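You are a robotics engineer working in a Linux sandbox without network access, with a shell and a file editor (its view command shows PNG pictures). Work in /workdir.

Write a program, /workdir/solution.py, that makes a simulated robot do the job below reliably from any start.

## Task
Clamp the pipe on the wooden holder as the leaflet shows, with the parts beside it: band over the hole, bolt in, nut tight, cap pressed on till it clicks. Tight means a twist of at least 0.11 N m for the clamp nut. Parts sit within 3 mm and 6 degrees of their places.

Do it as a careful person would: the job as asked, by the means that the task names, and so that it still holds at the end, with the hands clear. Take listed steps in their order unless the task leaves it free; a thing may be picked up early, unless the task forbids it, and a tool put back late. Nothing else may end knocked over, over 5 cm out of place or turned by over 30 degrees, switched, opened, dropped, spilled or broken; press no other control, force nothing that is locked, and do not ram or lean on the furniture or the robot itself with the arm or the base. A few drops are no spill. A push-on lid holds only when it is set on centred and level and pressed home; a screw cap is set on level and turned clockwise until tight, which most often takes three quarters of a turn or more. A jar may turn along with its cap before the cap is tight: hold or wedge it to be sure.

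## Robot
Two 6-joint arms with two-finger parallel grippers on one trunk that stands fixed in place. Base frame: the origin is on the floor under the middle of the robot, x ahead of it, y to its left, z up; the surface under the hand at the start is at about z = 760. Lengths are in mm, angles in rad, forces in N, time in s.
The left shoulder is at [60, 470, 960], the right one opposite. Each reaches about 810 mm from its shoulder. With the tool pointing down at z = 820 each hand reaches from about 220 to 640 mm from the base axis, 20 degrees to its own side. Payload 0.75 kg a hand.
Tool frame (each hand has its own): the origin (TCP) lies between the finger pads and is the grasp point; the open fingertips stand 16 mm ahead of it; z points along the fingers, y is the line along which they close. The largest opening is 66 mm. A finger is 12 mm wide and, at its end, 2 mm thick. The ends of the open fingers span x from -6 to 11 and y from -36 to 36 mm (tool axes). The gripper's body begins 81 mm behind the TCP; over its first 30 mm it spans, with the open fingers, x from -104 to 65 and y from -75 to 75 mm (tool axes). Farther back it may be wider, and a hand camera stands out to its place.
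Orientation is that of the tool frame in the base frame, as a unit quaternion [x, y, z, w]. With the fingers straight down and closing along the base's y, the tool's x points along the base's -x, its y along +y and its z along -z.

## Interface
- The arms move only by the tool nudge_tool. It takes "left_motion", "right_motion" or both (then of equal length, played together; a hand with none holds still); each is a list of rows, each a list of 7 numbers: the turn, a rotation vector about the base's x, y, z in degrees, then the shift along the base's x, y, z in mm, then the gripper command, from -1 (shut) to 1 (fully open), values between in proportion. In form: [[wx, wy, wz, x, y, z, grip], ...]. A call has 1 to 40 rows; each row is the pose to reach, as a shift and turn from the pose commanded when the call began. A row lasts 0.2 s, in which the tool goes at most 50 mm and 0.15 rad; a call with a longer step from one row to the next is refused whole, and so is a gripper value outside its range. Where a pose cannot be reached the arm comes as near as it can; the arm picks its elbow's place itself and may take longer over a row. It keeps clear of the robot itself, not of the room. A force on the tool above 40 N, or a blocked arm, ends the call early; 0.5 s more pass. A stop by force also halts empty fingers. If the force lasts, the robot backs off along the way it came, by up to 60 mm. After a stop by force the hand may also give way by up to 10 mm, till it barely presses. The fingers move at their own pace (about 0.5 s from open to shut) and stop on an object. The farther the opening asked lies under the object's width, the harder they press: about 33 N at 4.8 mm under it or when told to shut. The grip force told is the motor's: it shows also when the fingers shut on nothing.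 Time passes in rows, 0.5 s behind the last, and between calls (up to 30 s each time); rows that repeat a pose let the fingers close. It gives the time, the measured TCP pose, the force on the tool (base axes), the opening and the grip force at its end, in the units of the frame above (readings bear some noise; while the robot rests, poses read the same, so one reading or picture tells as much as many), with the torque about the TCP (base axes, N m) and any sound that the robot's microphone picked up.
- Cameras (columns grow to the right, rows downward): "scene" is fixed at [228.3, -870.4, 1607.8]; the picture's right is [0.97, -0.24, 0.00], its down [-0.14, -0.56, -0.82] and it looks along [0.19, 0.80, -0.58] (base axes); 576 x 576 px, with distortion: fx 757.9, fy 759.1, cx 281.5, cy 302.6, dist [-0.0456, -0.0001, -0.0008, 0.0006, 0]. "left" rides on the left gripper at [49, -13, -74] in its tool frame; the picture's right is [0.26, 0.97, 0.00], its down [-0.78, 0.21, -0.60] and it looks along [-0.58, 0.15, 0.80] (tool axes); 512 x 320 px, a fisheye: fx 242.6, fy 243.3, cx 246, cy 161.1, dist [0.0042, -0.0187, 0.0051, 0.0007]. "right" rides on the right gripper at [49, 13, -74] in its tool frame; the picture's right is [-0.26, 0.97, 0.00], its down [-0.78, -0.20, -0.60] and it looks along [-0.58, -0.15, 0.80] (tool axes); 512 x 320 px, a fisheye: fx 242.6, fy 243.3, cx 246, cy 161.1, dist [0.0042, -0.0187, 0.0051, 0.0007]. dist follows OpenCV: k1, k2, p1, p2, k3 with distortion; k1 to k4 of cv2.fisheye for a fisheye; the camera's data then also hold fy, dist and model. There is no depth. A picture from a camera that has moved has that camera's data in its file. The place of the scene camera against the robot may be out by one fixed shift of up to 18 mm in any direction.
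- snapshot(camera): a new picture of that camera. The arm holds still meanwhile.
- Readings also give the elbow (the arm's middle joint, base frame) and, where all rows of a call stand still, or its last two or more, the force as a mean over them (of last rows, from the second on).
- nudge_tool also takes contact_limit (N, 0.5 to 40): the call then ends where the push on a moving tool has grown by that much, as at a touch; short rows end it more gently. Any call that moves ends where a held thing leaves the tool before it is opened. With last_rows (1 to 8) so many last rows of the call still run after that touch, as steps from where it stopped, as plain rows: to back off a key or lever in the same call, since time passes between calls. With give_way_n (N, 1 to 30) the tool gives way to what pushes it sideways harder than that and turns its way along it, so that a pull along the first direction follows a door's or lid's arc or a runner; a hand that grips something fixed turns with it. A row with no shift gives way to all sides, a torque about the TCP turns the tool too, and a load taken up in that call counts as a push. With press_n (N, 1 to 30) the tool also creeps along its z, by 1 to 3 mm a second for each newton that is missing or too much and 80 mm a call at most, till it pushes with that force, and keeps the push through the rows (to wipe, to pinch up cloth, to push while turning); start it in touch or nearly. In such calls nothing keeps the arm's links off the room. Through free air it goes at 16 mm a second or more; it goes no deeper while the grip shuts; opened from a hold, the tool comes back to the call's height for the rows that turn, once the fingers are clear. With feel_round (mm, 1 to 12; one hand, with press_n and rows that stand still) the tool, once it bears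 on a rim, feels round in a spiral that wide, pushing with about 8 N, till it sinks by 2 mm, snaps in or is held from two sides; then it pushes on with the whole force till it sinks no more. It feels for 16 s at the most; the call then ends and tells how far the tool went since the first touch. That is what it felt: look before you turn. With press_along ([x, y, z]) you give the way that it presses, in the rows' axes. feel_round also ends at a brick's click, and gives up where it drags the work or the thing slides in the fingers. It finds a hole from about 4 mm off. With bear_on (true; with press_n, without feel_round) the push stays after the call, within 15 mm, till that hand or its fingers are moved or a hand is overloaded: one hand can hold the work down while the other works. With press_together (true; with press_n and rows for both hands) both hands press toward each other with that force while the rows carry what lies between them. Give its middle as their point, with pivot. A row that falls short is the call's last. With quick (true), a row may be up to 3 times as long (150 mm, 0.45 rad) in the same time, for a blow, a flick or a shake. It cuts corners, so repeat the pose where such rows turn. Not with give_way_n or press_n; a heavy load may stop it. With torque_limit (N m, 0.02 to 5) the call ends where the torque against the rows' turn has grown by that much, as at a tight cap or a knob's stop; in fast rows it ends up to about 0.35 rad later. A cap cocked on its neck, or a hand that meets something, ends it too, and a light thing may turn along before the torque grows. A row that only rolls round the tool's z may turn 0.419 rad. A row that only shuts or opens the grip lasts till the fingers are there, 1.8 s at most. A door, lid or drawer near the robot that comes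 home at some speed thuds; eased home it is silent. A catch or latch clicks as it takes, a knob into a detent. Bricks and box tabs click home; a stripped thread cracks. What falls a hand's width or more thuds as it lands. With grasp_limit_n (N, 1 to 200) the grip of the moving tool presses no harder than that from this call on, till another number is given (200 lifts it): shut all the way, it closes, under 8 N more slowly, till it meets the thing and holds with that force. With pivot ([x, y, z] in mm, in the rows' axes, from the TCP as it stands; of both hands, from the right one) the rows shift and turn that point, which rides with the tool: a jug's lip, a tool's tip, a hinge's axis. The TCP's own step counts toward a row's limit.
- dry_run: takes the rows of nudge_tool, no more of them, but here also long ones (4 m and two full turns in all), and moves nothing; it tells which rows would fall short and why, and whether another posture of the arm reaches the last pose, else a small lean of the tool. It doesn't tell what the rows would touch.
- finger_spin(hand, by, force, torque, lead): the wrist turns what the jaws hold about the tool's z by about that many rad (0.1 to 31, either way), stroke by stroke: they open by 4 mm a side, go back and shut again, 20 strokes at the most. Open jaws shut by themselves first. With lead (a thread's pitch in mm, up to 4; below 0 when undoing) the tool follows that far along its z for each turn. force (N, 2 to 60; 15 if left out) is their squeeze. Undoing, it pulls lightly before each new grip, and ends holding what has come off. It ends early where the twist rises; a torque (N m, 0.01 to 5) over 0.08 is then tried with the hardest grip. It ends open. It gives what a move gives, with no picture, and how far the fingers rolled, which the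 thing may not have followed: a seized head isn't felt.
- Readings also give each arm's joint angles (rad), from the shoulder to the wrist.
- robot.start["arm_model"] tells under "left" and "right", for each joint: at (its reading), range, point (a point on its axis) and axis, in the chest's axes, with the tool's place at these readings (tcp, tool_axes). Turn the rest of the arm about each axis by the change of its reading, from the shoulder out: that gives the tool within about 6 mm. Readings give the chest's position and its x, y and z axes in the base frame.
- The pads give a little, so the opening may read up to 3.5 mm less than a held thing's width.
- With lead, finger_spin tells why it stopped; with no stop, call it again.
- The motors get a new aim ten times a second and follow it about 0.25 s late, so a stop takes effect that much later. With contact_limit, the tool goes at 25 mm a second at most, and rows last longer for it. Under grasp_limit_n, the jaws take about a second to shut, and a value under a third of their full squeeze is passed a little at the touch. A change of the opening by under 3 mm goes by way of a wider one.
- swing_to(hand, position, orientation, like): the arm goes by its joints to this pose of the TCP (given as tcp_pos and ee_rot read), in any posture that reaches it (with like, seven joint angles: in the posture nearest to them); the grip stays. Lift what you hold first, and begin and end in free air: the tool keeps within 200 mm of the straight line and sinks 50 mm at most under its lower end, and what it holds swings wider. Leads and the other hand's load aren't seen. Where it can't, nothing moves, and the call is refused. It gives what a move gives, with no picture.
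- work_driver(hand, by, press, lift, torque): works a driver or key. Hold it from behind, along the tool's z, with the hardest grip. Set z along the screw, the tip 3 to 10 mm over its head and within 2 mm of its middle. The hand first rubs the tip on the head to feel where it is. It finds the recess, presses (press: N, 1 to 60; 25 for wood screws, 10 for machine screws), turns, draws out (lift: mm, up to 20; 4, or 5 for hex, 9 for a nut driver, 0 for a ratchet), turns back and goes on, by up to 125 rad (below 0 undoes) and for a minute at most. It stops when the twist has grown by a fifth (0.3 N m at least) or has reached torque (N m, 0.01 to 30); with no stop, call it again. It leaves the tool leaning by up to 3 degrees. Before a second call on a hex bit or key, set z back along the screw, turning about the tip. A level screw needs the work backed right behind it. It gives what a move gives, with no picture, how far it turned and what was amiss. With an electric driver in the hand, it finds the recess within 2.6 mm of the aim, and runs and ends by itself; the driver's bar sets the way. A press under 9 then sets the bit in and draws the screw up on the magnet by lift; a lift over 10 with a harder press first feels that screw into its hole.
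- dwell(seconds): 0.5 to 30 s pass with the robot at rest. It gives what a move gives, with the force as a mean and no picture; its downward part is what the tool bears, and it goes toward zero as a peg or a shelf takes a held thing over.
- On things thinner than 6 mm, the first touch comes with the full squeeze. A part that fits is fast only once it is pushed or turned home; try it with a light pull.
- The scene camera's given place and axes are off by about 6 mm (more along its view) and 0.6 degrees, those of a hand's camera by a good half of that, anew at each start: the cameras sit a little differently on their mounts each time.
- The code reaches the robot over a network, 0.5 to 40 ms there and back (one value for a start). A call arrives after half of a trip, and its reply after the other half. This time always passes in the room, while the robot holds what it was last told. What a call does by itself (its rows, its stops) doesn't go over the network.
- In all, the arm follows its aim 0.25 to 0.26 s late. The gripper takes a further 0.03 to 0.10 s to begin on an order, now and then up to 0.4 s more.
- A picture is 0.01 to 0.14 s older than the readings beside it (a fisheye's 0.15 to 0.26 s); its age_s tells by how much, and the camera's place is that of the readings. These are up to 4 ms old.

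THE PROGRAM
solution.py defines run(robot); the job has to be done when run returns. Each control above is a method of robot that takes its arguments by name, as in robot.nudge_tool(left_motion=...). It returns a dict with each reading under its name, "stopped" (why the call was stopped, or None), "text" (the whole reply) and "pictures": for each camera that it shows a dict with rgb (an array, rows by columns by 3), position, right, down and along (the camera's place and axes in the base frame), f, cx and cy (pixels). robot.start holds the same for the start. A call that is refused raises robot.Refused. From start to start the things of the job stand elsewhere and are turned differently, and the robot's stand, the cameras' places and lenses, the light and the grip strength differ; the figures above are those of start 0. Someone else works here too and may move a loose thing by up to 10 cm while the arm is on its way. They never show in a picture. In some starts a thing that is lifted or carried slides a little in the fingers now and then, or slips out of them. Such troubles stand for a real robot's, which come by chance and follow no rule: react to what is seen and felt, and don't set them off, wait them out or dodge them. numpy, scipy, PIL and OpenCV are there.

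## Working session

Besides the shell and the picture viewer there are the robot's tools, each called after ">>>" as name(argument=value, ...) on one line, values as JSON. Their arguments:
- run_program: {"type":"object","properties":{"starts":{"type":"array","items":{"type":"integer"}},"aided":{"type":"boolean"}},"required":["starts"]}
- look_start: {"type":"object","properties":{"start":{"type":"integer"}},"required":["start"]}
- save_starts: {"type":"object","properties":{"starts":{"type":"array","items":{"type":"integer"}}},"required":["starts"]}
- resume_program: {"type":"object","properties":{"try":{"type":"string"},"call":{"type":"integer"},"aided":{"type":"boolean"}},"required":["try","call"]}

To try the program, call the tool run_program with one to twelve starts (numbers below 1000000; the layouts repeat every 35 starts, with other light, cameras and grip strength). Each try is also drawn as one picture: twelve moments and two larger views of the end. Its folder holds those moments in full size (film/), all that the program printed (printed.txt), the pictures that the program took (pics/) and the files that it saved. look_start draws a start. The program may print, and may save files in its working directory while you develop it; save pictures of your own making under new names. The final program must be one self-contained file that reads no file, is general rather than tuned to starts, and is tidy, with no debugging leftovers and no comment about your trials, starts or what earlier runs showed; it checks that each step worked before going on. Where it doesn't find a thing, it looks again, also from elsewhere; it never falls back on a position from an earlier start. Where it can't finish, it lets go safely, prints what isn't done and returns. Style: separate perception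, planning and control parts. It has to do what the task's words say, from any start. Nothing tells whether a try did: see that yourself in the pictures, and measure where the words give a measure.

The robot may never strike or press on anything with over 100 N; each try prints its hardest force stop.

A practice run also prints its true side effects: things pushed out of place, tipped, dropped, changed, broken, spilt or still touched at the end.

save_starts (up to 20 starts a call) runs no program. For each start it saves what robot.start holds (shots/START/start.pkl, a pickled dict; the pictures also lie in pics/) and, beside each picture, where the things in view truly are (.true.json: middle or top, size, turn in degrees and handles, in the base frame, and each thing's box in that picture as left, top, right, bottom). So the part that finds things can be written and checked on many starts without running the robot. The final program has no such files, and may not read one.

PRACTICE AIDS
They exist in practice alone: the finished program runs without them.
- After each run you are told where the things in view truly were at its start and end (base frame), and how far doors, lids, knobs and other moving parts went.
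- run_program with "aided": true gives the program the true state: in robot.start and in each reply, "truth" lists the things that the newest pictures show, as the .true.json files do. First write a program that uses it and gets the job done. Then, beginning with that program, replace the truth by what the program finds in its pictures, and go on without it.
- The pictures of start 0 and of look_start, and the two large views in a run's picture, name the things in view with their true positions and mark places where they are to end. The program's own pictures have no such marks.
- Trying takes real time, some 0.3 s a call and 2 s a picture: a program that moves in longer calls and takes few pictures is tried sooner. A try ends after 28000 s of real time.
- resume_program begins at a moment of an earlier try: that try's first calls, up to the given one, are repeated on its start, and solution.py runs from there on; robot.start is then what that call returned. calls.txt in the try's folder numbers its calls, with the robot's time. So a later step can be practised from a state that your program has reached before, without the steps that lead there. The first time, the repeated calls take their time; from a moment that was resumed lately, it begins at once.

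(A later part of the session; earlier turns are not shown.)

```bash
cd /workdir && cat src/i_grasp.py src/f_eyes.py
```

```text
# ======================================================================================
# Planning: how each part is held, and which arm does the work
# ======================================================================================

DETOUR = 3.0       # what setting a part down on the way is held to cost
BOLT_GRIP = 23.8   # the fingertips end this far up the bolt, so that they pass over the upper lug
BOLT_PAD = np.array([2.5, 0, TIP_Z])
NUT_PAD = np.array([2.8, 0, TIP_Z - 2.2])   # the middle of the pads' ends; off it, a twisted nut creeps out


class Grasp:
    """The tool's pose in a part's frame, given by the point of the pads that meets a spot."""

    def __init__(self, spot, rot, pad, width, cost, works=True):
        self.at, self.cost, self.works = pose(spot - rot @ pad, rot), cost, works
        self.width, self.opening = width, width + 14


def band_grasps():
    for end, lean, roll, flip in itertools.product((-1, 1), (0, 12, 24, 34), (-11, -3, 6), (-1, 1)):
        rot = turn(-Y * roll * DEG) @ turn(-X * end * lean * DEG) @ turn(Z * flip * np.pi / 2) @ DOWN
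        yield Grasp(Y * end * 23, rot, (1.5, 0, 10.5), 31.5,
                    ((lean - 20) / 25) ** 2 + ((roll + 8) / 16) ** 2 + 0.5 * (flip != end))
    for lean in (20, 32, 42):
        yield Grasp(X * -23, turn(-Y * lean * DEG) @ DOWN, (2, 0, 11), 29.2, 6, works=False)


def bolt_grasps():
    for yaw, lean in itertools.product((0, 22, 45, 68), (0, 7, 14, 21)):
        rot = turn(Z * yaw * DEG) @ turn(-Y * lean * DEG) @ DOWN
        yield Grasp(Z * BOLT_GRIP, rot, BOLT_PAD, 8.7, (lean / 9) ** 2 + 0.3 * (yaw > 0))
    for yaw, lean in itertools.product((0, -17, 17), (50, 60, 80, 101, 120, -80, -101, -120)):
        rot = turn(Z * yaw * DEG) @ turn(-Y * lean * DEG) @ DOWN
        yield Grasp(Z * 18, rot, (2.5, 0, TIP_Z - (2 if yaw else 3)), 8.7, 8 if yaw else 5, works=False)


def nut_grasps():
    for lean in (0, 4, 8, 12, 22, 32):
        yield Grasp(Z * 5, turn(-Y * lean * DEG) @ DOWN, (2.5, 0, TIP_Z - 3.2), 14.0,
                    (lean / 5) ** 2 if lean < 20 else 4, works=lean < 20)
    for askew, lean in itertools.product((-20, 20), (0, 12)):
        yield Grasp(Z * 5, turn(Z * askew * DEG) @ turn(-Y * lean * DEG) @ DOWN,
                    (2.5, 0, TIP_Z - 3.2), 15.0, 5, works=False)
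    for lean in (48, 53):   # across its corners, to lay down a nut that stands on its side
        yield Grasp(Z * 5, turn(Z * np.pi / 2) @ turn(-Y * lean * DEG) @ DOWN, (4.5, 0, TIP_Z - 2.2), 15.2, 12,
                    works=False)


def cap_grasps():
    for lean in (-140, -105, -90, -70, -50, -40, -30, -22, 0, 22, 30, 38, 50, 70, 90, 105):
        yield Grasp(Z * (17 if abs(lean) < 60 else 15), turn(Y * lean * DEG) @ DOWN, (1.5, 0, 8), 33.0,
                    min(((abs(lean) - 25) / 20) ** 2, 2.5), works=abs(lean) < 120)


def turns(count):
    return np.array([spin(Z, 2 * np.pi * k / count) for k in range(count)])


GRASPS = {'band': list(band_grasps()), 'bolt': list(bolt_grasps()), 'nut': list(nut_grasps()),
          'cap': list(cap_grasps())}
ALIKE = {'band': turns(1), 'bolt': turns(4), 'cap': turns(24),
         'nut': np.vstack([turns(6), pose(NUT_H * Z) @ spin(X, np.pi) @ turns(6)])}
ALIKE_AT_WORK = dict(ALIKE, nut=turns(24))
NOSE = 13   # by how many degrees a mouth is tipped down to be hooked over the pipe's end
WORK = {   # where each part goes on the holder, from the start of its way to its place
    'band': [on_pipe('band', -12, 2, NOSE), pose((0, -60, PIPE_Z)), ON_PIPE],
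    'bolt': [pose(p) for p in ((-64, -40, 45), (-45, -40, 41), (-40, 28, 42), (BOLT_X, 0, BOLT_Z))],
    'nut': [pose((BOLT_X, 0, z)) for z in (BOLT_Z + BOLT_H + 8, NUT_SEAT)],
    'cap': [on_pipe('cap', -12, 2, NOSE), on_pipe('cap', CAP_DEPTH)],
}


class Chooser:
    """Chooses arms, grasps, and places on the table where a part can be taken anew."""

    def __init__(self, belief, planner):
        self.belief, self.planner = belief, planner
        self.bare = None   # tells how far places are from anything but bare table

    def strain(self, side, tools):
        """How awkward poses are for an arm: stretched, twisted, or out of reach."""
        q = solve(side, tools)
        waist, shoulder, elbow, twist, wrist, roll = np.moveaxis(q, -1, 0)
        cost = (twist / 1.2) ** 2 + ((roll - 0.5 * waist) / 2.2) ** 2 + sum(
            np.maximum(0, over) ** 2 for over in ((shoulder - 0.95) / 0.1, (1.0 - elbow) / 0.3, (0.6 - wrist) / 0.15))
        beyond = np.maximum(0, -joint_room(q))
        return np.where(beyond > 0.08, np.inf, cost + 150 * beyond)

    def best_turn(self, side, name, grasp, places, alike, ignore):
        """The (cost, turn) of the part that suits the arm best at all of these places."""
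        tools = np.asarray(places)[None] @ alike[:, None] @ grasp.at
        costs = self.strain(side, tools).max(1)
        costs[self.planner.height(side, tools, grasp.opening).min(1) < 1.5] = np.inf
        best = (np.inf, None)
        for i in np.argsort(costs):
            if costs[i] >= best[0]:
                break
            room = self.planner.room(side, tools[i], grasp.opening, (name, 'arm', *ignore)).min()
            if room > -2.5:
                crowding = (max(0, 14 - room) / 7) ** 2 + 3 * max(0, 2 - room)
                best = min(best, (costs[i] + crowding, alike[i]), key=lambda b: b[0])
        return best

    def at_work(self, side, name, grasp):
        if not grasp.works:
            return np.inf, None
        ignore = ('band', 'bolt', 'holder') if name in ('bolt', 'nut') else ()
        return self.best_turn(side, name, grasp, self.belief.at('holder') @ WORK[name],
                              ALIKE_AT_WORK[name], ignore)

    def at_rest(self, side, name, grasp, at):
        return self.best_turn(side, name, grasp, [at, pose(30 * Z) @ at], ALIKE[name], ())

    def free_spots(self, name):
        """Places on bare table with room all round, and what their crowding costs."""
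        holder = self.belief.at('holder')[:3, 3]
        spots = holder + [(x, y, 0) for x in range(-180, 121, 30) for y in range(-360, 151, 30)]
        things = self.planner.obstacles('left', (name, 'arm'))
        things = things[things[:, 2] < TABLE_Z + 70]
        size = np.linalg.norm(BULK[name][:, :2], axis=1).max() + 8
        room = (np.linalg.norm(spots[:, None, :2] - things[:, :2], axis=2) - things[:, 3]).min(1) - size
        bare = self.bare(spots[:, :2])
        free = (room > 20) & (bare > size)
        return spots[free, :2], (np.maximum(0, np.array([60 - room, 55 - bare])[:, free] / 25) ** 2).sum(0)

    def rough_costs(self, side, name, grasp, spots):
        """The strain of a hold for each resting pose on each spot, whatever may be near."""
        tools = np.array(resting_poses(name, 0, 0))[:, None] @ ALIKE[name] @ grasp.at
        costs = np.full((len(tools), len(spots)), np.inf)
        for way, alike in np.argwhere(self.planner.height(side, tools, grasp.opening) > 1.5):
            placed = np.tile(tools[way, alike], (len(spots), 1, 1))
            placed[:, :2, 3] += spots
            costs[way] = np.minimum(costs[way], self.strain(side, placed))
        return costs.T.ravel()

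    def as_held(self, side, name, width):
        at = self.belief.at(side, name)
        return Grasp(at[:3, 3], at[:3, :3], np.zeros(3), width, 0)

    def turn_at_work(self, side, name, grasp):
        """How a held part is best turned at its place; None if it sits badly in the fingers."""
        held = self.as_held(side, name, grasp.width)
        if name == 'bolt' and not -1.6 < apply(held.at, BOLT_PAD)[2] - BOLT_GRIP < 3.6:
            return None
        turn_of_part = self.at_work(side, name, held)[1]
        off = twist_of(inverse(grasp.at) @ held.at)
        if turn_of_part is None and np.linalg.norm(off[:3]) < 5 and np.linalg.norm(off[3:]) < 10 * DEG:
            return self.at_work(side, name, grasp)[1]
        return turn_of_part

    def turn_as_mounted(self, name):
        """How a part that is on the holder already is turned against its place."""
        rot = WORK[name][-1][:3, :3].T @ self.belief.at(name, 'holder')[:3, :3]
        return max(ALIKE_AT_WORK[name], key=lambda alike: np.sum(alike[:3, :3] * rot))

    def free_place(self, side, name, width):
        """A pose on bare table at which a hand can set down the part that it holds, or None."""
        grasp, (spots, crowding) = self.as_held(side, name, width), self.free_spots(name)
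        poses = [at for spot in spots for at in resting_poses(name, *spot)]
        if not poses:
            return None
        unusual = [4 * (way > 0) for way, (_, count) in enumerate(RESTS[name]) for _ in range(count)]
        costs = self.rough_costs(side, name, grasp, spots) + np.add.outer(crowding, unusual).ravel()
        for i in np.argsort(costs)[:40]:
            cost, alike = self.at_rest(side, name, grasp, poses[i])
            if np.isfinite(cost):
                return poses[i] @ alike
        return None

    def plan(self, name, direct=False):
        """(side, grasp, turn, stop); stop is a pose to set the part down at first, or None."""
        holds = [(side, name, grasp) for side in SIDES for grasp in GRASPS[name]]
        takes = [self.at_rest(*hold, self.belief.at(name)) for hold in holds]
        own = np.array([hold[2].cost for hold in holds])
        first = np.array([cost for cost, _ in takes]) + 0.3 * own
        last = np.array([self.at_work(*hold)[0] for hold in holds]) + 0.7 * own
        best, stop = (first + last).argmin(), None
        total = first[best] + last[best]
        if not direct and not total < first.min() + last.min() + DETOUR:
            total, best, stop = self.detour(holds, first, last, own)
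        if np.isfinite(total):
            return holds[best][0], holds[best][2], takes[best][1], stop

    def detour(self, holds, first, last, own):
        """The cheapest chain of holds with up to two stops; its links are checked as needed."""
        name = holds[0][1]
        spots, crowding = self.free_spots(name)
        poses = [at for spot in spots for at in resting_poses(name, *spot)]
        if not poses:
            return (first + last).min(), (first + last).argmin(), None
        costs = np.array([self.rough_costs(*hold, spots) for hold in holds])
        extra, checked = DETOUR + np.repeat(crowding, len(poses) // len(spots)), {}
        unsure = np.full(costs.shape, 0.02)   # unchecked links get dearer, so that the search comes to an end
        for _ in range(300):
            to_go, chains = last, [[] for _ in holds]
            for _ in range(2):
                taking = costs + (to_go + 0.3 * own)[:, None]
                taker = taking.argmin(0)
                laying = 0.6 * costs + taking.min(0) + extra
                chains = [[(hold, at), (taker[at], at)] + chains[taker[at]]
                          if laying[hold, at] < to_go[hold] else chains[hold]
                          for hold, at in enumerate(laying.argmin(1))]
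                to_go = np.minimum(to_go, laying.min(1))
            best = (first + to_go).argmin()
            unchecked = [link for link in chains[best] if link not in checked]
            if not unchecked:
                links = chains[best][:1]
                return first[best] + to_go[best], best, next((poses[k[1]] @ checked[k] for k in links), None)
            for link in unchecked:
                costs[link], checked[link] = self.at_rest(*holds[link[0]], poses[link[1]])
                unsure[link] = 0
            costs += unsure
        return (first + last).min(), (first + last).argmin(), None

# ======================================================================================
# Perception: looking at things with the hands' cameras
# ======================================================================================


class Eyes:
    """Takes pictures and brings what they show into the belief."""

    def __init__(self, robot, belief, arms):
        self.robot, self.belief, self.arms = robot, belief, arms
        self.necks = 0.0   # the votes of all pictures on the turn of the standing bolt's neck

    def picture(self, side, data=None):
        """A picture of a hand's camera; open fingers in it show how the camera is mounted."""
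        data = data or self.robot.snapshot(camera=side)['pictures'][side]
        picture, camera, gap = Picture(data), side + ' camera', self.arms[side].gap
        picture.side, picture.camera = side, camera
        if gap > 20 and not self.arms[side].holding:
            fit = locate(picture, finger_edges(gap), self.belief.at(side, camera),
                         self.belief.doubt(side, camera) + spread(0.3, 0.1), tries=600, keep=1)
            if fit.support > 0.5:
                self.belief.learn(camera, side, fit.at, 0.3 * fit.info, 0.3 * fit.pull)
        picture.forget_maps()
        mask_fingers(picture, self.belief.at(camera, side), gap)
        picture.joints = self.belief.joints[side]
        return picture

    def in_the_way(self, picture, name):
        """(pose, solids) of all that may hide a thing, in the camera's frame."""
        belief, hand = self.belief, other_side(picture.side)
        return [(belief.at(other, picture.camera), solids) for other, solids in
                [*SHAPES.items(), (hand, hand_solids(self.arms[hand].gap))]
                if other != name and other in belief.known]

    def fit(self, picture, name, slack=0.0):
        at = self.belief.at(name, picture.camera)
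        doubt = 1.5 * self.belief.doubt(name, picture.camera) + FIT_ERROR + slack
        return locate(picture, SHAPES[name], at, doubt, seen_from(at, self.in_the_way(picture, name)),
                      tries=1000, keep=2)

    def see(self, picture, name, least=0.25, slack=0.0):
        """Looks for a thing where it is believed to be; tells how surely it was there, or 0."""
        fit = self.fit(picture, name, slack)
        if fit.support < least or fit.count < 20:
            return 0.0
        self.belief.loosen(name, slack)
        self.belief.learn(picture.camera, name, fit.at, fit.info, fit.pull)
        if name == 'bolt' and self.belief.parents[name] == 'holder':
            self.read_neck(picture)
        return fit.support

    def see_held(self, pictures, name, in_plain_view=True):
        """Sees how a part sits in the fingers, in which it may have slid or swung."""
        self.belief.loosen(name, spread(0.3, 1.0))
        if not any([self.see(picture, name) for picture in pictures]) and in_plain_view:
            any(self.see(picture, name, 0.35, spread(2.5, 8)) for picture in pictures)
        self.centre_in_fingers(name)

    def centre_in_fingers(self, name):
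        """The pads keep a round part's axis midway between them, more exactly than a picture shows."""
        at = self.belief.values[name]
        axis = at[:3, 1 if name == 'band' else 2]
        grip = at[:3, 3] + axis * (axis @ (12 * Z - at[:3, 3]))
        if abs(axis[1]) < 0.15 and abs(grip[1]) < 5:
            centred = pose(grip * (1, 0, 1), turn(np.cross(axis, axis * (1, 0, 1))))
            self.belief.values[name] = centred @ pose(-grip) @ at

    def read_neck(self, picture):
        at = self.belief.at('bolt', 'holder')
        if at[2, 2] > 0.9:
            self.necks += neck_scores(picture, self.belief.at('holder', picture.camera) @ pose(at[:3, 3]))
            self.belief.reframe('bolt', spin(Z, wrap(NECK_TURNS[self.necks.argmax()] - yaw_of(at), np.pi / 2)))

    def discover(self, picture, name, guesses, cov, least):
        """The pose of a large thing near one of many guesses, or None; all in the base frame."""
        camera = self.belief.at(picture.camera)
        guesses = [at for at in inverse(camera) @ guesses
                   if picture.shows(picture.project(apply(at, BULK[name][:, :3]))).mean() > 0.2]
        fits = best_fits(picture, SHAPES[name], guesses, cov, self.in_the_way(picture, name), 3)
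        return camera @ fits[0].at if fits and fits[0].support > least and fits[0].count > 45 else None

    def stand(self, picture, name, at, cov):
        """Takes in a thing that was newly found standing at a pose."""
        self.belief.put(name, None, at, cov)
        self.see(picture, name)

    def find_holder(self, picture):
        guesses = [pose((x, y, TABLE_Z)) for x in range(420, 601, 60) for y in range(-60, 321, 60)]
        at = self.discover(picture, 'holder', guesses, spread((22, 22, 6), (2, 2, 5)), 0.36)
        if at is not None:
            self.stand(picture, 'holder', upright(at), spread((100, 100, 0.3), (0.01, 0.01, 10)))

    def find_leaflet(self, picture):
        guesses = [self.belief.at('holder') @ pose((x, y, 0)) @ spin(Z, yaw * DEG)
                   for x in (130, 180) for y in range(-80, 161, 60) for yaw in (-16, 0, 16)]
        at = self.discover(picture, 'leaflet', guesses, spread((16, 20, 3), (1, 1, 5)), 0.38)
        if at is not None:
            self.stand(picture, 'leaflet', upright(at), spread((15, 15, 0.3), (0.1, 0.1, 3)))

    def on_table(self, name, at, shift, degrees):
        """A part rests on the table at about this pose."""
        self.belief.put(name, 'holder', self.belief.at(None, 'holder') @ at, sliding(at, shift, degrees))
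        if name == 'bolt':
            self.necks = 0.0

    def find_flats(self, picture):
        """Finds how the nut is turned, whatever was thought of that before."""
        at = self.belief.at('nut', picture.camera)
        cov = 1.5 * self.belief.doubt('nut', picture.camera)
        cov[5], cov[:, 5] = 0, 0
        guesses = [at @ spin(Z, angle * DEG) for angle in (-30, -15, 0, 15)]
        fit = best_fits(picture, NUT, guesses, cov + spread(0.3, (0, 0, 6)),
                        self.in_the_way(picture, 'nut'), 4)[0]
        self.belief.reframe('nut', spin(Z, yaw_of(inverse(at) @ fit.at)))
        self.belief.loosen('nut', spread(0, (0, 0, 4)))

    # ---- parts on the holder, which can move in few ways only ----

    def band_on_pipe(self, y, roll):
        """The band hangs on the pipe, along which it slides and round which it rolls."""
        self.belief.put('band', 'holder', hanging(y, roll), spread((0.15, 1, 0.15), (0.2, 2, 0.3)))

    def bolt_in_slot(self, x):
        """The bolt stands on the block, with its neck in the band's slot."""
        band = self.belief.at('band', 'holder')
        self.belief.put('bolt', 'band', inverse(band) @ pose((np.clip(x, -48, BOLT_X + 0.5), band[1, 3], BOLT_Z)),
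                        spread((0.6, 0.4, 0.3), 0.7))

    def nut_on_bolt(self, height, yaw):
        """The nut is on the bolt's thread, at this height and turn."""
        self.belief.put('nut', 'bolt', pose((height - BOLT_Z) * Z) @ spin(Z, yaw),
                        spread((0.3, 0.3, 0.7), (0.5, 0.5, 4)))

    def best_place(self, pictures, name, places, shifts, costs=0.0):
        """Of some places on the holder, each moved by each shift, the one that suits the pictures."""
        scores = -np.asarray(costs)
        for picture in pictures:
            holder, others = self.belief.at('holder', picture.camera), self.in_the_way(picture, name)
            scores = scores + [scan(picture, SHAPES[name], at, shifts @ holder[:3, :3].T, seen_from(at, others))
                               for at in holder @ np.array(places)]
        place, shift = np.unravel_index(scores.argmax(), scores.shape)
        return pose(shifts[shift]) @ places[place]

    def confirm(self, pictures, name):
        return max(self.see(picture, name, 0.15) for picture in pictures)

    def find_band_on_pipe(self, pictures):
        y = np.clip(self.belief.at('band', 'holder')[1, 3], -90, 10)
        for _ in range(2):
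            shifts = np.arange(-45, min(46, 34 - y))
            at = self.best_place(pictures, 'band', [hanging(y, roll) for roll in np.arange(-35, 23, 2.5)],
                                 np.outer(shifts, Y), 0.008 * np.abs(shifts))
            y, before = at[1, 3], y
            if abs(y - before) < 12:
                break
        self.band_on_pipe(y, roll_of(at))
        return self.confirm(pictures, 'band')

    def find_bolt_in_slot(self, pictures):
        """Besides the bolt itself, it counts that its head keeps the band's lugs from drooping."""
        raised = np.clip(roll_of(self.belief.at('band', 'holder')) - DROOP / 2, -4, 2.5)
        y = self.belief.at('band', 'holder')[1, 3]
        places = [pose((x, y, BOLT_Z)) for x in np.arange(BOLT_X + 0.5, -48, -0.5)]
        self.bolt_in_slot(self.best_place(pictures, 'bolt', places, np.outer((-0.5, 0, 0.5), Y))[0, 3])
        return self.confirm(pictures, 'bolt') + 0.03 * raised

    def find_nut_on_bolt(self, pictures, heights=np.linspace(NUT_SEAT, THREAD_START, 6), cost_of_shift=0.04):
        x, y, _ = self.belief.at('bolt', 'holder')[:3, 3]
        places = [pose((x, y, z)) @ spin(Z, yaw * DEG) for z in heights for yaw in range(0, 60, 10)]
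        shifts = np.arange(BOLT_X + 0.5, -46, -0.5) - x
        at = self.best_place(pictures, 'nut', places, np.outer(shifts, X), cost_of_shift * np.abs(shifts))
        self.bolt_in_slot(at[0, 3])
        self.nut_on_bolt(at[2, 3], yaw_of(at))
        return self.confirm(pictures, 'nut')

    def find_cap_on_pipe(self, pictures):
        at = self.best_place(pictures, 'cap', [on_pipe('cap', 12)], np.outer(np.arange(-8, 9, 0.5), Y))
        self.belief.put('cap', 'holder', at, spread((0.4, 0.4, 0.7), 1))
        return self.confirm(pictures, 'cap')

    def find_mounted(self, pictures, name):
        """Finds a part on the holder; tells how surely it is there."""
        return {'band': self.find_band_on_pipe, 'bolt': self.find_bolt_in_slot,
                'nut': self.find_nut_on_bolt, 'cap': self.find_cap_on_pipe}[name](pictures)


def hanging(y, roll):
    return pose((0, y, BAND_Z)) @ spin(Y, roll * DEG)


def upright(at):
    return pose((*at[:2, 3], TABLE_Z), turn(Z * yaw_of(at)))


def roll_of(band):
    """By how many degrees the band's lugs are raised."""
    return np.arctan2(band[0, 2], band[2, 2]) / DEG


NECK_TURNS = np.arange(-45, 45) * DEG


def neck_scores(picture, at):
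    """How well each turn of the square neck suits the lines where its faces meet the bolt's head."""
    eye = inverse(at)[:3, 3]
    step = 0.5 * np.linalg.norm(eye) / picture.focal[0]
    angles = (NECK_TURNS[:, None] + np.arange(4) * np.pi / 2).ravel()
    faces = np.c_[np.cos(angles), np.sin(angles), 0 * angles][:, None, None]
    off, along = np.linspace(-0.8, 0.8, 9), np.linspace(-4.3, 4.3, 15)
    points = 5 * Z + faces * (4.6 + off)[:, None, None] + np.cross(Z, faces) * along[:, None]
    outer, inner = (picture.project(apply(at, points + s * faces)) for s in (step, -step))
    change = (picture.sample(picture.features, outer) - picture.sample(picture.features, inner)) \
        * (1, 2, 1) * (picture.shows(outer) & picture.shows(inner))[..., None]
    lines = (np.linalg.norm(change.mean(2), axis=-1) * (1 - 0.3 * off ** 2)).max(1).reshape(-1, 4)
    facing = np.maximum(faces @ unit(eye * (1, 1, 0)), 0).reshape(-1, 4)
    return (lines * facing).sum(1) / facing.sum(1)
```

```bash
cd /workdir && cat src/k_control.py hooks.py; cat tmp/ed1.py; cat sm.sh tl.sh
```

```text
# ======================================================================================
# Control: one arm
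# ======================================================================================

SCATTER = np.array([2.7, 2.9, 3.9, 0, 0, 0]) * 1e-3      # how surely a big joint stops where it should
STIFFNESS = np.array([72, 360, 430, 108, 144, 27]) * 1e3   # N mm a radian
MOST_LEAD = 0.13   # a joint that trails its aim by much more counts as blocked
BIG = np.array([1, 1, 1, 0, 0, 0])
ROLL = np.eye(6)[5]
SWING = 0.62       # how far a leaning hand swings round a nut, either way
OPEN_GAP = 66.0
FINGERTIPS = TIP_Z * Z


class Trouble(Exception):
    """A step did not work."""


def sag(q):
    """How far gravity pulls the joints from their aims."""
    upper, fore = np.sin(q[1] + 0.196), np.sin(q[1] + q[2])
    hand = fore * np.cos(q[4]) + np.cos(q[1] + q[2]) * np.cos(q[3]) * np.sin(q[4])
    return np.array([0, 16.3 * upper + 11.4 * fore + 0.6 * hand, 10.6 * fore + 6.7 * hand, 0, 0, 0]) * 1e-3


def play(q):
    """By how much each aim must lead before friction lets its joint move."""
    return np.array([4.7, 2.06 + 520 * abs(sag(q)[1]), 7.2, 1.5, 0.5, 5]) * 1e-3


class Arm:
    """Moves one arm; poses are true poses of the tool in the base frame.

    The joints are springs with friction: aim is where the motors were last sent, and target is
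    where the joints were meant to get by that.
    """

    def __init__(self, robot, belief, side):
        self.robot, self.belief, self.side = robot, belief, side
        self.reply, self.heard, self.holding, self.partner = robot.start, '', None, None
        self.grip = float(np.clip(2 * self.gap / OPEN_GAP - 1, -1, 1))
        picture = Picture(robot.start['pictures'][side])
        belief.add_arm(side, self._read(), inverse(forward(side, self._read())) @ picture.told)
        self._anchor(DOWN)

    @property
    def q(self):
        return self.belief.joints[self.side]

    @property
    def lead(self):
        """How far the joints' springs are wound."""
        return self.aim + sag(self.q) - self.q

    @property
    def tool(self):
        return self.belief.at(self.side)

    @property
    def gap(self):
        return self.reply[self.side + '_finger_gap']

    @property
    def twist(self):
        """The torque with which the wrist turns clockwise, in N m."""
        return -self.tool[:3, 2] @ self.reply[self.side + '_moment']

    def _read(self):
        """The joint angles, refined by the finer reading of the tool's place."""
        q = joints_of(self.side, self.reply)
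        tool, _, motion = chain(self.side, q)
        rate = motion[:3] - skew(tool[:3, 3]) @ motion[3:]
        miss = self.reply[self.side + '_tcp_pos'] - tool[:3, 3]
        return q + rate.T @ np.linalg.solve(rate @ rate.T + 200 ** 2 * np.eye(3), miss)

    def _anchor(self, rot=None):
        """At the start and after a stop, the motors hold the arm where it stands."""
        told = forward(self.side, self.q - sag(self.q))
        self.aim = solve(self.side, pose(told[:3, 3] - 2 * Z, told[:3, :3] if rot is None else rot))
        self.target = self.q

    def notice(self, reply):
        self.reply = reply
        self.belief.moved(self.side, self._read())

    def _send(self, aims, **options):
        """Plays joint aims as rows; tells whether they all ran."""
        steps = [self.aim]
        for aim in np.maximum(aims, (-9, -9, STRAIGHTEST, -9, -9, -9)):
            way = twist_of(inverse(forward(self.side, steps[-1])) @ forward(self.side, aim))
            n = int(max(np.linalg.norm(way[:3]) / 42, np.linalg.norm(way[3:]) / 0.14)) + 1
            steps += list(np.linspace(steps[-1], aim, n + 1)[1:])
        for first in range(0, len(steps) - 1, 40):
            start, *tools = (forward(self.side, aim) for aim in steps[first:first + 41])
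            rows = [np.r_[rotvec_of(tool[:3, :3] @ start[:3, :3].T) / DEG, tool[:3, 3] - start[:3, 3],
                          self.grip].tolist() for tool in tools]
            try:
                reply = self.robot.nudge_tool(**{self.side + '_motion': rows}, **options)
            except self.robot.Refused as refusal:
                raise Trouble(f'a move was refused: {refusal}') from refusal
            self.aim = steps[first + len(rows)]
            self.notice(reply)
            self.partner.notice(reply)
            self.heard += str(reply.get('heard') or '')
            if reply['stopped']:
                self._anchor()
                break
        if self.holding and (self.gap < 3 or 'left the tool' in (reply['stopped'] or '')):
            name = self.unhand()
            self.belief.drop(name)
            raise Trouble(f'the {name} slipped out of the fingers')
        return not reply['stopped']

    def unhand(self):
        """The held part moves with the hand no longer; tells its name."""
        name, self.holding = self.holding, None
        self.belief.hang(name, 'holder')
        return name

    def follow(self, path, rest=0, touching=False, force=np.zeros(3)):
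        """Goes through joint readings, leading each joint by the play of its friction.

        A force is added to what the hand exerts anyway; it keeps a sliding part from binding.
        """
        before = last = self.target if touching else self.q
        wound = self._wound(force, apply(self.tool, FINGERTIPS))
        lead, aims = np.clip(self.aim + sag(last) - last, -play(last), play(last)), []
        for q in path:
            lead = lead + (np.sign(q - last) * play(q) - lead) * np.minimum(1, np.abs(q - last) / 0.002)
            lead = np.where(q == last, 0, lead)
            last = self.target = q
            aims.append(q + lead + wound - sag(q))
        ran = self._send(aims + aims[-1:] * rest)
        if ran and not touching:
            driven = BIG * (np.abs(lead) > 0.85 * play(last)) * (np.abs(self.q - before) > 0.004)
            self._learn(driven * np.clip(last - self.q, -0.006, 0.006))
        return ran

    def _learn(self, short):
        """Joints that fall short in free air hint that the aim is not quite where it is reckoned."""
        wrist, reckoned = (chain(self.side, self.aim - share * short)[1][3] for share in (0.15, 0))
        self.aim = solve(self.side, pose(wrist - reckoned) @ forward(self.side, self.aim))

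    def line(self, goals, pace=20.0, rest=0, touching=False, **how):
        """Goes straight to a pose, or through several, by pace mm a row."""
        tools = [self.belief.tool_at(self.side, self.target) if touching else self.tool]
        for goal in np.reshape(goals, (-1, 4, 4)):
            start = tools[-1]
            way = twist_of(inverse(start) @ goal)
            n = int(max(np.linalg.norm(way[:3]), 120 * np.linalg.norm(way[3:])) / pace) + 1
            tools += [slerp(start, goal, (k + 1) / n) for k in range(n)]
        path = self.belief.joints_for(self.side, tools[1:])
        path[:, 5] = np.unwrap(np.r_[self.q[5], path[:, 5]])[1:].clip(-3.1, 3.1)
        return self.follow(path, rest, touching, **how)

    def _rate(self, spot):
        """How a point that rides with the tool moves with the joints, and how the tool turns."""
        motion = chain(self.side, self.q + self.belief.values[self.side + ' arm'])[2]
        return np.vstack([motion[:3] - skew(spot) @ motion[3:], motion[3:]])

    def _wound(self, force, spot):
        """How far the joints' springs are wound when the hand exerts a force at a spot."""
        return self._rate(spot)[:3].T @ force / STIFFNESS

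    def miss(self, goal, point=FINGERTIPS):
        """The shift that a point of the tool still lacks, and the turn."""
        tool = self.tool
        return np.r_[apply(goal, point) - apply(tool, point), rotvec_of(goal[:3, :3] @ tool[:3, :3].T)]

    def step(self, goal, within=1.0, point=FINGERTIPS, pace=12.0, rest=0):
        """Goes a short way, sparing the big joints where the wrist will do.

        within tells how much a miss matters along x, y and z.
        """
        weights = np.r_[np.ones(3) / within, np.full(3, 30.0)]
        way = self.miss(goal, point)
        miss, rate = weights * way, weights[:, None] * self._rate(apply(self.tool, point))
        options = []
        for used in itertools.product((0, 1), (0, 1), (0, 1), [1], [1], [1]):
            moves = rate * used
            step = np.linalg.solve(moves.T @ moves + 8 ** 2 * np.eye(6), moves.T @ miss) * used
            options.append((np.sum((miss - rate @ step) ** 2) + np.sum((moves * SCATTER) ** 2), step))
        step = min(options, key=lambda option: option[0])[1]
        step += BIG * np.sign(step) * np.clip(np.sign(step) * self.lead - play(self.q), 0, 0.006)
        n = int(max(np.linalg.norm(way[:3]) / pace, np.abs(step).sum() / 0.08)) + 1
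        self.target = self.q
        return self.follow(np.linspace(self.q, self.q + step, n + 1)[1:], rest, True)

    def settle(self, goal, within=1.0, point=FINGERTIPS, tries=7):
        """Steps toward a pose till it is reached within so many mm; tells whether it was."""
        for attempt in range(tries + 1):
            miss = self.miss(goal, point)
            if np.linalg.norm(np.r_[miss[:3] / within, 12 * miss[3:]]) < 1 + 0.12 * attempt:
                return True
            if attempt == tries or not self.step(goal, within, point):
                break
        return False

    def shove(self, goal, within, point=FINGERTIPS, most=(0.5, 3, 0)):
        """Settles a hand that slides something, adding up to most mm that friction kept back of a step."""
        extra = np.zeros(3)
        for _ in range(4):
            if np.all(np.abs(self.miss(goal, point)[:3]) < within):
                return
            self.step(pose(extra) @ goal, (1, 1, 1.5), point, 2, rest=1)
            miss = self.miss(goal, point)[:3]
            extra = np.clip(miss + extra * (extra * miss > 0), np.negative(most), most)

    def slack(self):
        """The aim at which the joints are unwound, so that the hand stays where it is."""
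        self.target = self.q
        return self.q - sag(self.q) + (1 - BIG) * np.clip(self.lead, -0.003, 0.003)

    def roll(self, angle, pivot, pace=0.13, unwind=True, sway=0.0, **options):
        """Turns the downward hand clockwise round a point of it; tells whether it went all the way.

        Only the wrist moves, and near the middle of its range the waist too, by sway times as much.
        """
        start = np.where(ROLL, self.aim, self.slack()) if unwind else self.aim
        first = self.tool
        wrist = np.linalg.inv(self._rate(apply(first, pivot))[[0, 1, 5], 3:])
        angles = np.linspace(0, angle, int(abs(angle) / pace) + 2)[1:]
        aims = start + np.outer(angles, ROLL)
        aims[:, 0] += sway * (np.clip(aims[:, 5], -SWING, SWING) - np.clip(start[5], -SWING, SWING))
        for (aim, turned), _ in itertools.product(zip(aims, angles), range(3)):
            tool = self.belief.tool_at(self.side, self.q + aim - start)
            short = wrap(heading_of(first) - turned - heading_of(tool))
            aim[3:] += wrist @ np.r_[apply(first - tool, pivot)[:2], short]
        self.target = self.target + aims[-1] - start
        aims[:, 0] += unwind * np.sign(aims[:, 0] - start[0]) * play(start)[0]
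        return self._send(aims, **options)

    def push(self, force, spot):
        """Winds the joints so that the hand presses with this force where it bears on something."""
        wound = self._wound(force, spot)
        lead = np.clip(wound + np.clip(wound, -play(self.q), play(self.q)), -MOST_LEAD, MOST_LEAD)
        self.target = self.q
        return self._send(np.linspace(self.aim, self.q + lead - sag(self.q), 7)[1:])

    def relax(self):
        self._send([self.slack()] * 2)

    def set_gap(self, gap, rows=2):
        self.grip = float(np.clip(2 * gap / OPEN_GAP - 1, -1, 1))
        if not self._send([self.slack()] * rows):
            self._send([self.slack()] * rows)
        return self.gap
# ---------------- dev hooks ----------------
import pickle as _pk, copy as _copy, time as _time, json as _json, traceback as _tb, resource as _res
np.set_printoptions(precision=2,suppress=True,linewidth=200)
import builtins as _bi
_logf=open('log.txt','w');_picf=open('pics.stream','wb');_callf=open('calls.stream','wb')
def print(*a,**k): _bi.print(*a,**k,file=_logf); _logf.flush()
def _dump(f,x): _pk.dump(x,f);f.flush()
_CAP=1150
class _Cap(Exception): pass
_D=dict(grip={},truth={},fresh=set(),calls=0,wall={},H=None,t0=_time.time(),lay=None,moved={})
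_NAMES=dict(band='steel band clamp',bolt='short carriage bolt',nut='clamp nut',cap='white end cap',socket='tall socket',leaflet='clamp leaflet')
_BACK={v:k for k,v in _NAMES.items()}
def _v(v,f='%.1f'): return '('+' '.join(f%x for x in v)+')'
def _tw(t): d=twist_of(t); return _v(d[:3])+_v(d[3:]/DEG)
def _slim(rep): return {a:b for a,b in rep.items() if a not in('pictures','truth','text')}
class _Robot:
    def __init__(s,r):
        _dump(_callf,('start',{},_slim(r.start),0)); s._r=r; s.start=r.start; s.Refused=r.Refused; s._note(r.start)
        if 'nut' in _D['truth']:
            HT=_json.load(open('/workdir/holder_true.json'))
            for k in HT:
                tt=[t for c in('scene','left','right') for t in _json.load(open(f'/workdir/shots/{k}/pics/000_{c}.true.json'))['things'] if t['name']=='clamp nut']
                if np.allclose(tt[0]['centre'],_D['truth']['nut']['centre'],atol=1.5): _D['lay']=int(k);_D['H']=np.r_[HT[k][:2],760];print('LAYOUT',k,HT[k][:2])
    def _note(s,rep):
        if rep.get('truth') is not None: _D['fresh']=set()
        for t in rep.get('truth',[]) or []:
            n=_BACK.get(t['name'],t['name']);o=_D['truth'].get(n);B=_D.get('B')
            if o and B and np.linalg.norm(np.subtract(o['centre'],t['centre']))>8 and n not in _D['grip'] and B.parents.get(n)=='holder' and n not in B.mounted: print('  MOVED',n,o['centre'],'->',t['centre'],t['yaw'],t['tilt'],'at #%d'%_D['calls'])
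            _D['truth'][n]=t;_D['fresh'].add(n)
            if B and B.parents.get(n) not in SIDES: _D['grip'].pop(n,None)
    def __getattr__(s,k):
        f=getattr(s._r,k)
        def g(**kw):
            if _D['calls']>=_CAP: raise _Cap()
            _D['calls']+=1;t=_time.time()
            rep=f(**kw); t=_time.time()-t; s._note(rep); _dump(_callf,(k,kw,_slim(rep),t))
            w=_D['wall'].setdefault(k,[0,0]);w[0]+=1;w[1]+=t
            head=' '.join(l for l in rep['text'].split('\n') if not l.startswith(('time_s','left_','right_','chest')) and 'joints allow a turn' not in l and 'stops so far' not in l)
            if k!='snapshot' and (rep['stopped'] or head): print('  #%d %s: %s'%(_D['calls'],k,head[:200].replace('\n',' ')))
            return rep
        return g
_MID=dict(band=(-16,0,0),bolt=(0,0,15),nut=(0,0,4.15),cap=(0,0,13.5),socket=(0,0,32),leaflet=(0,0,94))
def _state(B,n):
    h=B.at(n,'holder');c=apply(h,_MID[n]);x=_v(h[:3,3])
    x+=' r%.1f y%.0f'%(roll_of(h),yaw_of(h)/DEG) if n=='band' else ' t%.0f y%.0f'%(np.arccos(np.clip(h[2,2],-1,1))/DEG,yaw_of(h)/DEG)
    if n in _D['fresh'] and _D['H'] is not None:
        t=_D['truth'][n];x+=' E'+_v(c-(t['centre']-_D['H']))+' T t%d y%d'%(t['tilt'],t['yaw']+90*(n in('band','nut','leaflet')))
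    if B.parents[n] in SIDES and n in _D['grip']: x+=' slip'+_v(twist_of(inverse(_D['grip'][n])@B.at(n,B.parents[n]))*[1,1,1,57,57,57],'%.0f')
    return x
def _lean(B): return dict(B.__dict__,cov=None)
_pic0=Eyes.picture
def _picture(self,side,data=None):
    _D['B']=self.belief
    data=data or self.robot.snapshot(camera=side)['pictures'][side]
    p=_pic0(self,side,data); p.no=_D['calls']; p.key=(p.no,side); p.fits={}
    _dump(_picf,dict(kind='pic',key=p.key,no=p.no,side=side,data=dict(data,rgb=cv2.imencode('.png',np.asarray(data['rgb']))[1]),gap=self.arms[side].gap,gaps={s:a.gap for s,a in self.arms.items()},holding={s:a.holding for s,a in self.arms.items()},before=self.belief.__dict__,truth={k:_D['truth'][k] for k in _D['fresh']},H=_D['H'],where=[f.name for f in _tb.extract_stack()[-9:-1]]))
    return p
Eyes.picture=_picture
_fit0=Eyes.fit
def _fit(self,picture,name,*a,**k):
    f=_fit0(self,picture,name,*a,**k); picture.fits[name]=f; return f
Eyes.fit=_fit
_see0=Eyes.see
def _see(self,picture,name,*a,**k):
    pre=self.belief.at(name,picture.camera); ok=_see0(self,picture,name,*a,**k); f=picture.fits[name]
    d=twist_of(inverse(pre)@self.belief.at(name,picture.camera));B=self.belief
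    if name!='holder' or not ok or np.linalg.norm(d[:3])>2.5: print('  #%d %s %s %s %.2f n%d d%.1f/%.0f %s'%(picture.no,picture.side[0],name,'ok' if ok else 'NO',f.support,f.count,np.linalg.norm(d[:3]),np.linalg.norm(d[3:])/DEG,'' if name=='holder' else _state(B,name)))
    _dump(_picf,dict(kind='see',key=picture.key,name=name,fit=f.__dict__,after=_lean(B))); return ok
Eyes.see=_see
_hang0=Belief.hang
def _hang(self,name,parent):
    _hang0(self,name,parent)
    if parent in SIDES: _D['grip'][name]=self.at(name,parent)
Belief.hang=_hang
def _wrap(cls,k,show,before=None):
    f=getattr(cls,k)
    def g(self,*a,**kw):
        if before: print('%s #%d t%.0f'%(before(self,*a,**kw),_D['calls'],_time.time()-_D['t0']))
        n=_D['calls'];r=f(self,*a,**kw);t=show and show(self,r,_D['calls']-n,*a,**kw)
        if t: print('  #%d %s %s'%(_D['calls'],k,t))
        return r
    setattr(cls,k,g)
def _F(s): return ' F'+_v(s.reply[s.side+'_contact_force'],'%.0f')
def _err(s,goal):
    m=s.miss(np.reshape(goal,(-1,4,4))[-1])
    return _v(-m[:3])+_v(-m[3:]/DEG)+_F(s)
def _tip(s): return _v(apply(s.belief.at(s.side,'holder'),(0,0,TIP_Z)))
_wrap(Arm,'settle',lambda s,r,n,goal,*a,**k:'%s %s n%d q2 %.2f %s'%(s.side[0],r,n,s.q[2],_err(s,goal)) if n>0 else '')
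_wrap(Arm,'step',lambda s,r,n,goal,*a,**k:'%s %s tip%s'%(s.side[0],_err(s,goal),_tip(s)) if k.get('rest') or len(a)>3 else '')
_wrap(Arm,'line',lambda s,r,n,goal,*a,**k:'%s %s tip%s'%(s.side[0],_err(s,goal),_tip(s)) if k.get('touching') or (s.holding and (a[:1] or [20])[0]<=6) else '')
_wrap(Arm,'set_gap',lambda s,r,n,gap,*a,**k:'%s %.1f f %.1f'%(s.side[0],r,s.reply[s.side+'_finger_force']) if gap==0 or abs(r-gap)>2 else '')
_wrap(Arm,'roll',lambda s,r,n,a,*b,**k:'%.0f %s q5 %.3f lag %.0f M %.2f gap %.1f tip%s'%(a/DEG,r,s.q[5],1000*s.lead[5],s.twist,s.gap,_tip(s))+_F(s))
_wrap(Arm,'push',lambda s,r,n,f,*a,**k:'%s%s tip%s lead%s'%(_v(f,'%.0f'),_F(s),_tip(s),_v(s.lead*1000,'%.0f')))
_wrap(Survey,'find',lambda s,r,n,name,*a,**k:'%s %.2f %s n%d'%(name,r[0],None if r[1] is None else (_v((s.belief.at(None,'holder')@r[1])[:3,3],'%.0f'),'T',name in _D['truth'] and _D['H'] is not None and _v(_D['truth'][name]['centre']-_D['H'],'%.0f')),len(s.pictures)))
_wrap(Chooser,'plan',lambda s,r,n,name,*a,**k:'%s %s'%(name,r and (r[0],GRASPS[name].index(r[1]),r[3] is not None and _v((s.belief.at(None,'holder')@r[3])[:3,3],'%.0f'))))
_wrap(Scout,'review',lambda s,r,n,*a,**k:str(r))
for _c,_ks in ((Job,'fit_band fit_bolt fit_nut fit_cap free_hands take_stock slip_on shove_band hook_band carry_band seat_bolt start_nut press_cap reach_for_nut square_neck'),(Scout,'look_round search inspect'),(Hands,'pick put_down lay_aside'),(Spanner,'tighten wrench true_up centre'),(Fitting,'leave back_out')):
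    for _k in _ks.split():
        _wrap(_c,_k,None,lambda s,*a,_k=_k,**k:_k.upper()+' '+' '.join(x for x in a if isinstance(x,str)))
_go0=Hands.go
def _go(self,side,goal):
    arm=self.arms[side];drops=_D.setdefault('drops',_json.load(open('/workdir/drops.json')).get(str(_D['lay']),{}))
    how=drops.pop(arm.holding,None) if arm.holding else None
    if how is not None:
        print('DROP',arm.holding,how,'#%d'%_D['calls'])
        if isinstance(how,list):
            B=self.belief;path=self.planner.route(side,pose(apply(B.at('holder'),how)-(goal@B.at(arm.holding,side))[:3,3])@goal);k=len(path)
        else:
            path=self.planner.route(side,goal);k=max(1,int(len(path)*how))
        arm.follow(path[:k]);arm.grip=float(2*(arm.gap+12)/66-1);arm.follow(path[k-1:k+3]);arm.set_gap(0,3)
    _go0(self,side,goal)
Hands.go=_go
_run0=run
def run(robot):
    try: _run0(_Robot(robot))
    except _Cap: print('CAPPED')
    except Exception: print(_tb.format_exc());raise
    finally:
        print('END calls',_D['calls'],'wall %.0f cpu %.0f mem %.0f'%(_time.time()-_D['t0'],_time.process_time(),_res.getrusage(0).ru_maxrss/1024),{k:(v[0],round(v[1])) for k,v in _D['wall'].items()})
import re
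def sub(f,a,b,n=1):
    p='/workdir/src/'+f;s=open(p).read()
    assert s.count(a)>=1,(f,a)
    assert n==0 or s.count(a)==n,(f,a,s.count(a))
    open(p,'w').write(s.replace(a,b))
def cut(f,a,b,new=''):
    """replace from the start of a up to (not including) b; b None = end of file"""
    p='/workdir/src/'+f;s=open(p).read()
    assert s.count(a)==1,(f,a,s.count(a))
    i=s.index(a);j=len(s) if b is None else s.index(b,i+1)
    open(p,'w').write(s[:i]+new+s[j:])
#!/bin/bash
# sm.sh run : summary of all starts of a run
for d in /workdir/runs/$1_start*; do echo "== $(basename $d) $(grep LAYOUT $d/log.txt) $(grep -E '^FIT_' $d/log.txt | awk '{printf "%s%s ",substr($1,5,2),$2}')"; grep -E "Setback|END|Not done|CAPPED|MOVED|Trace|review.*False|limit at|blocked" $d/log.txt | cut -c1-${W:-110}; done
#!/bin/bash
# tl.sh run first last : log between call numbers, without plain successful looks
awk -v a=$2 -v b=$3 '{ if (match($0,/#[0-9]+/)) n=substr($0,RSTART+1,RLENGTH-1)+0; if (n>=a && n<=b) print }' /workdir/runs/$1/log.txt | cut -c1-${W:-150}
```

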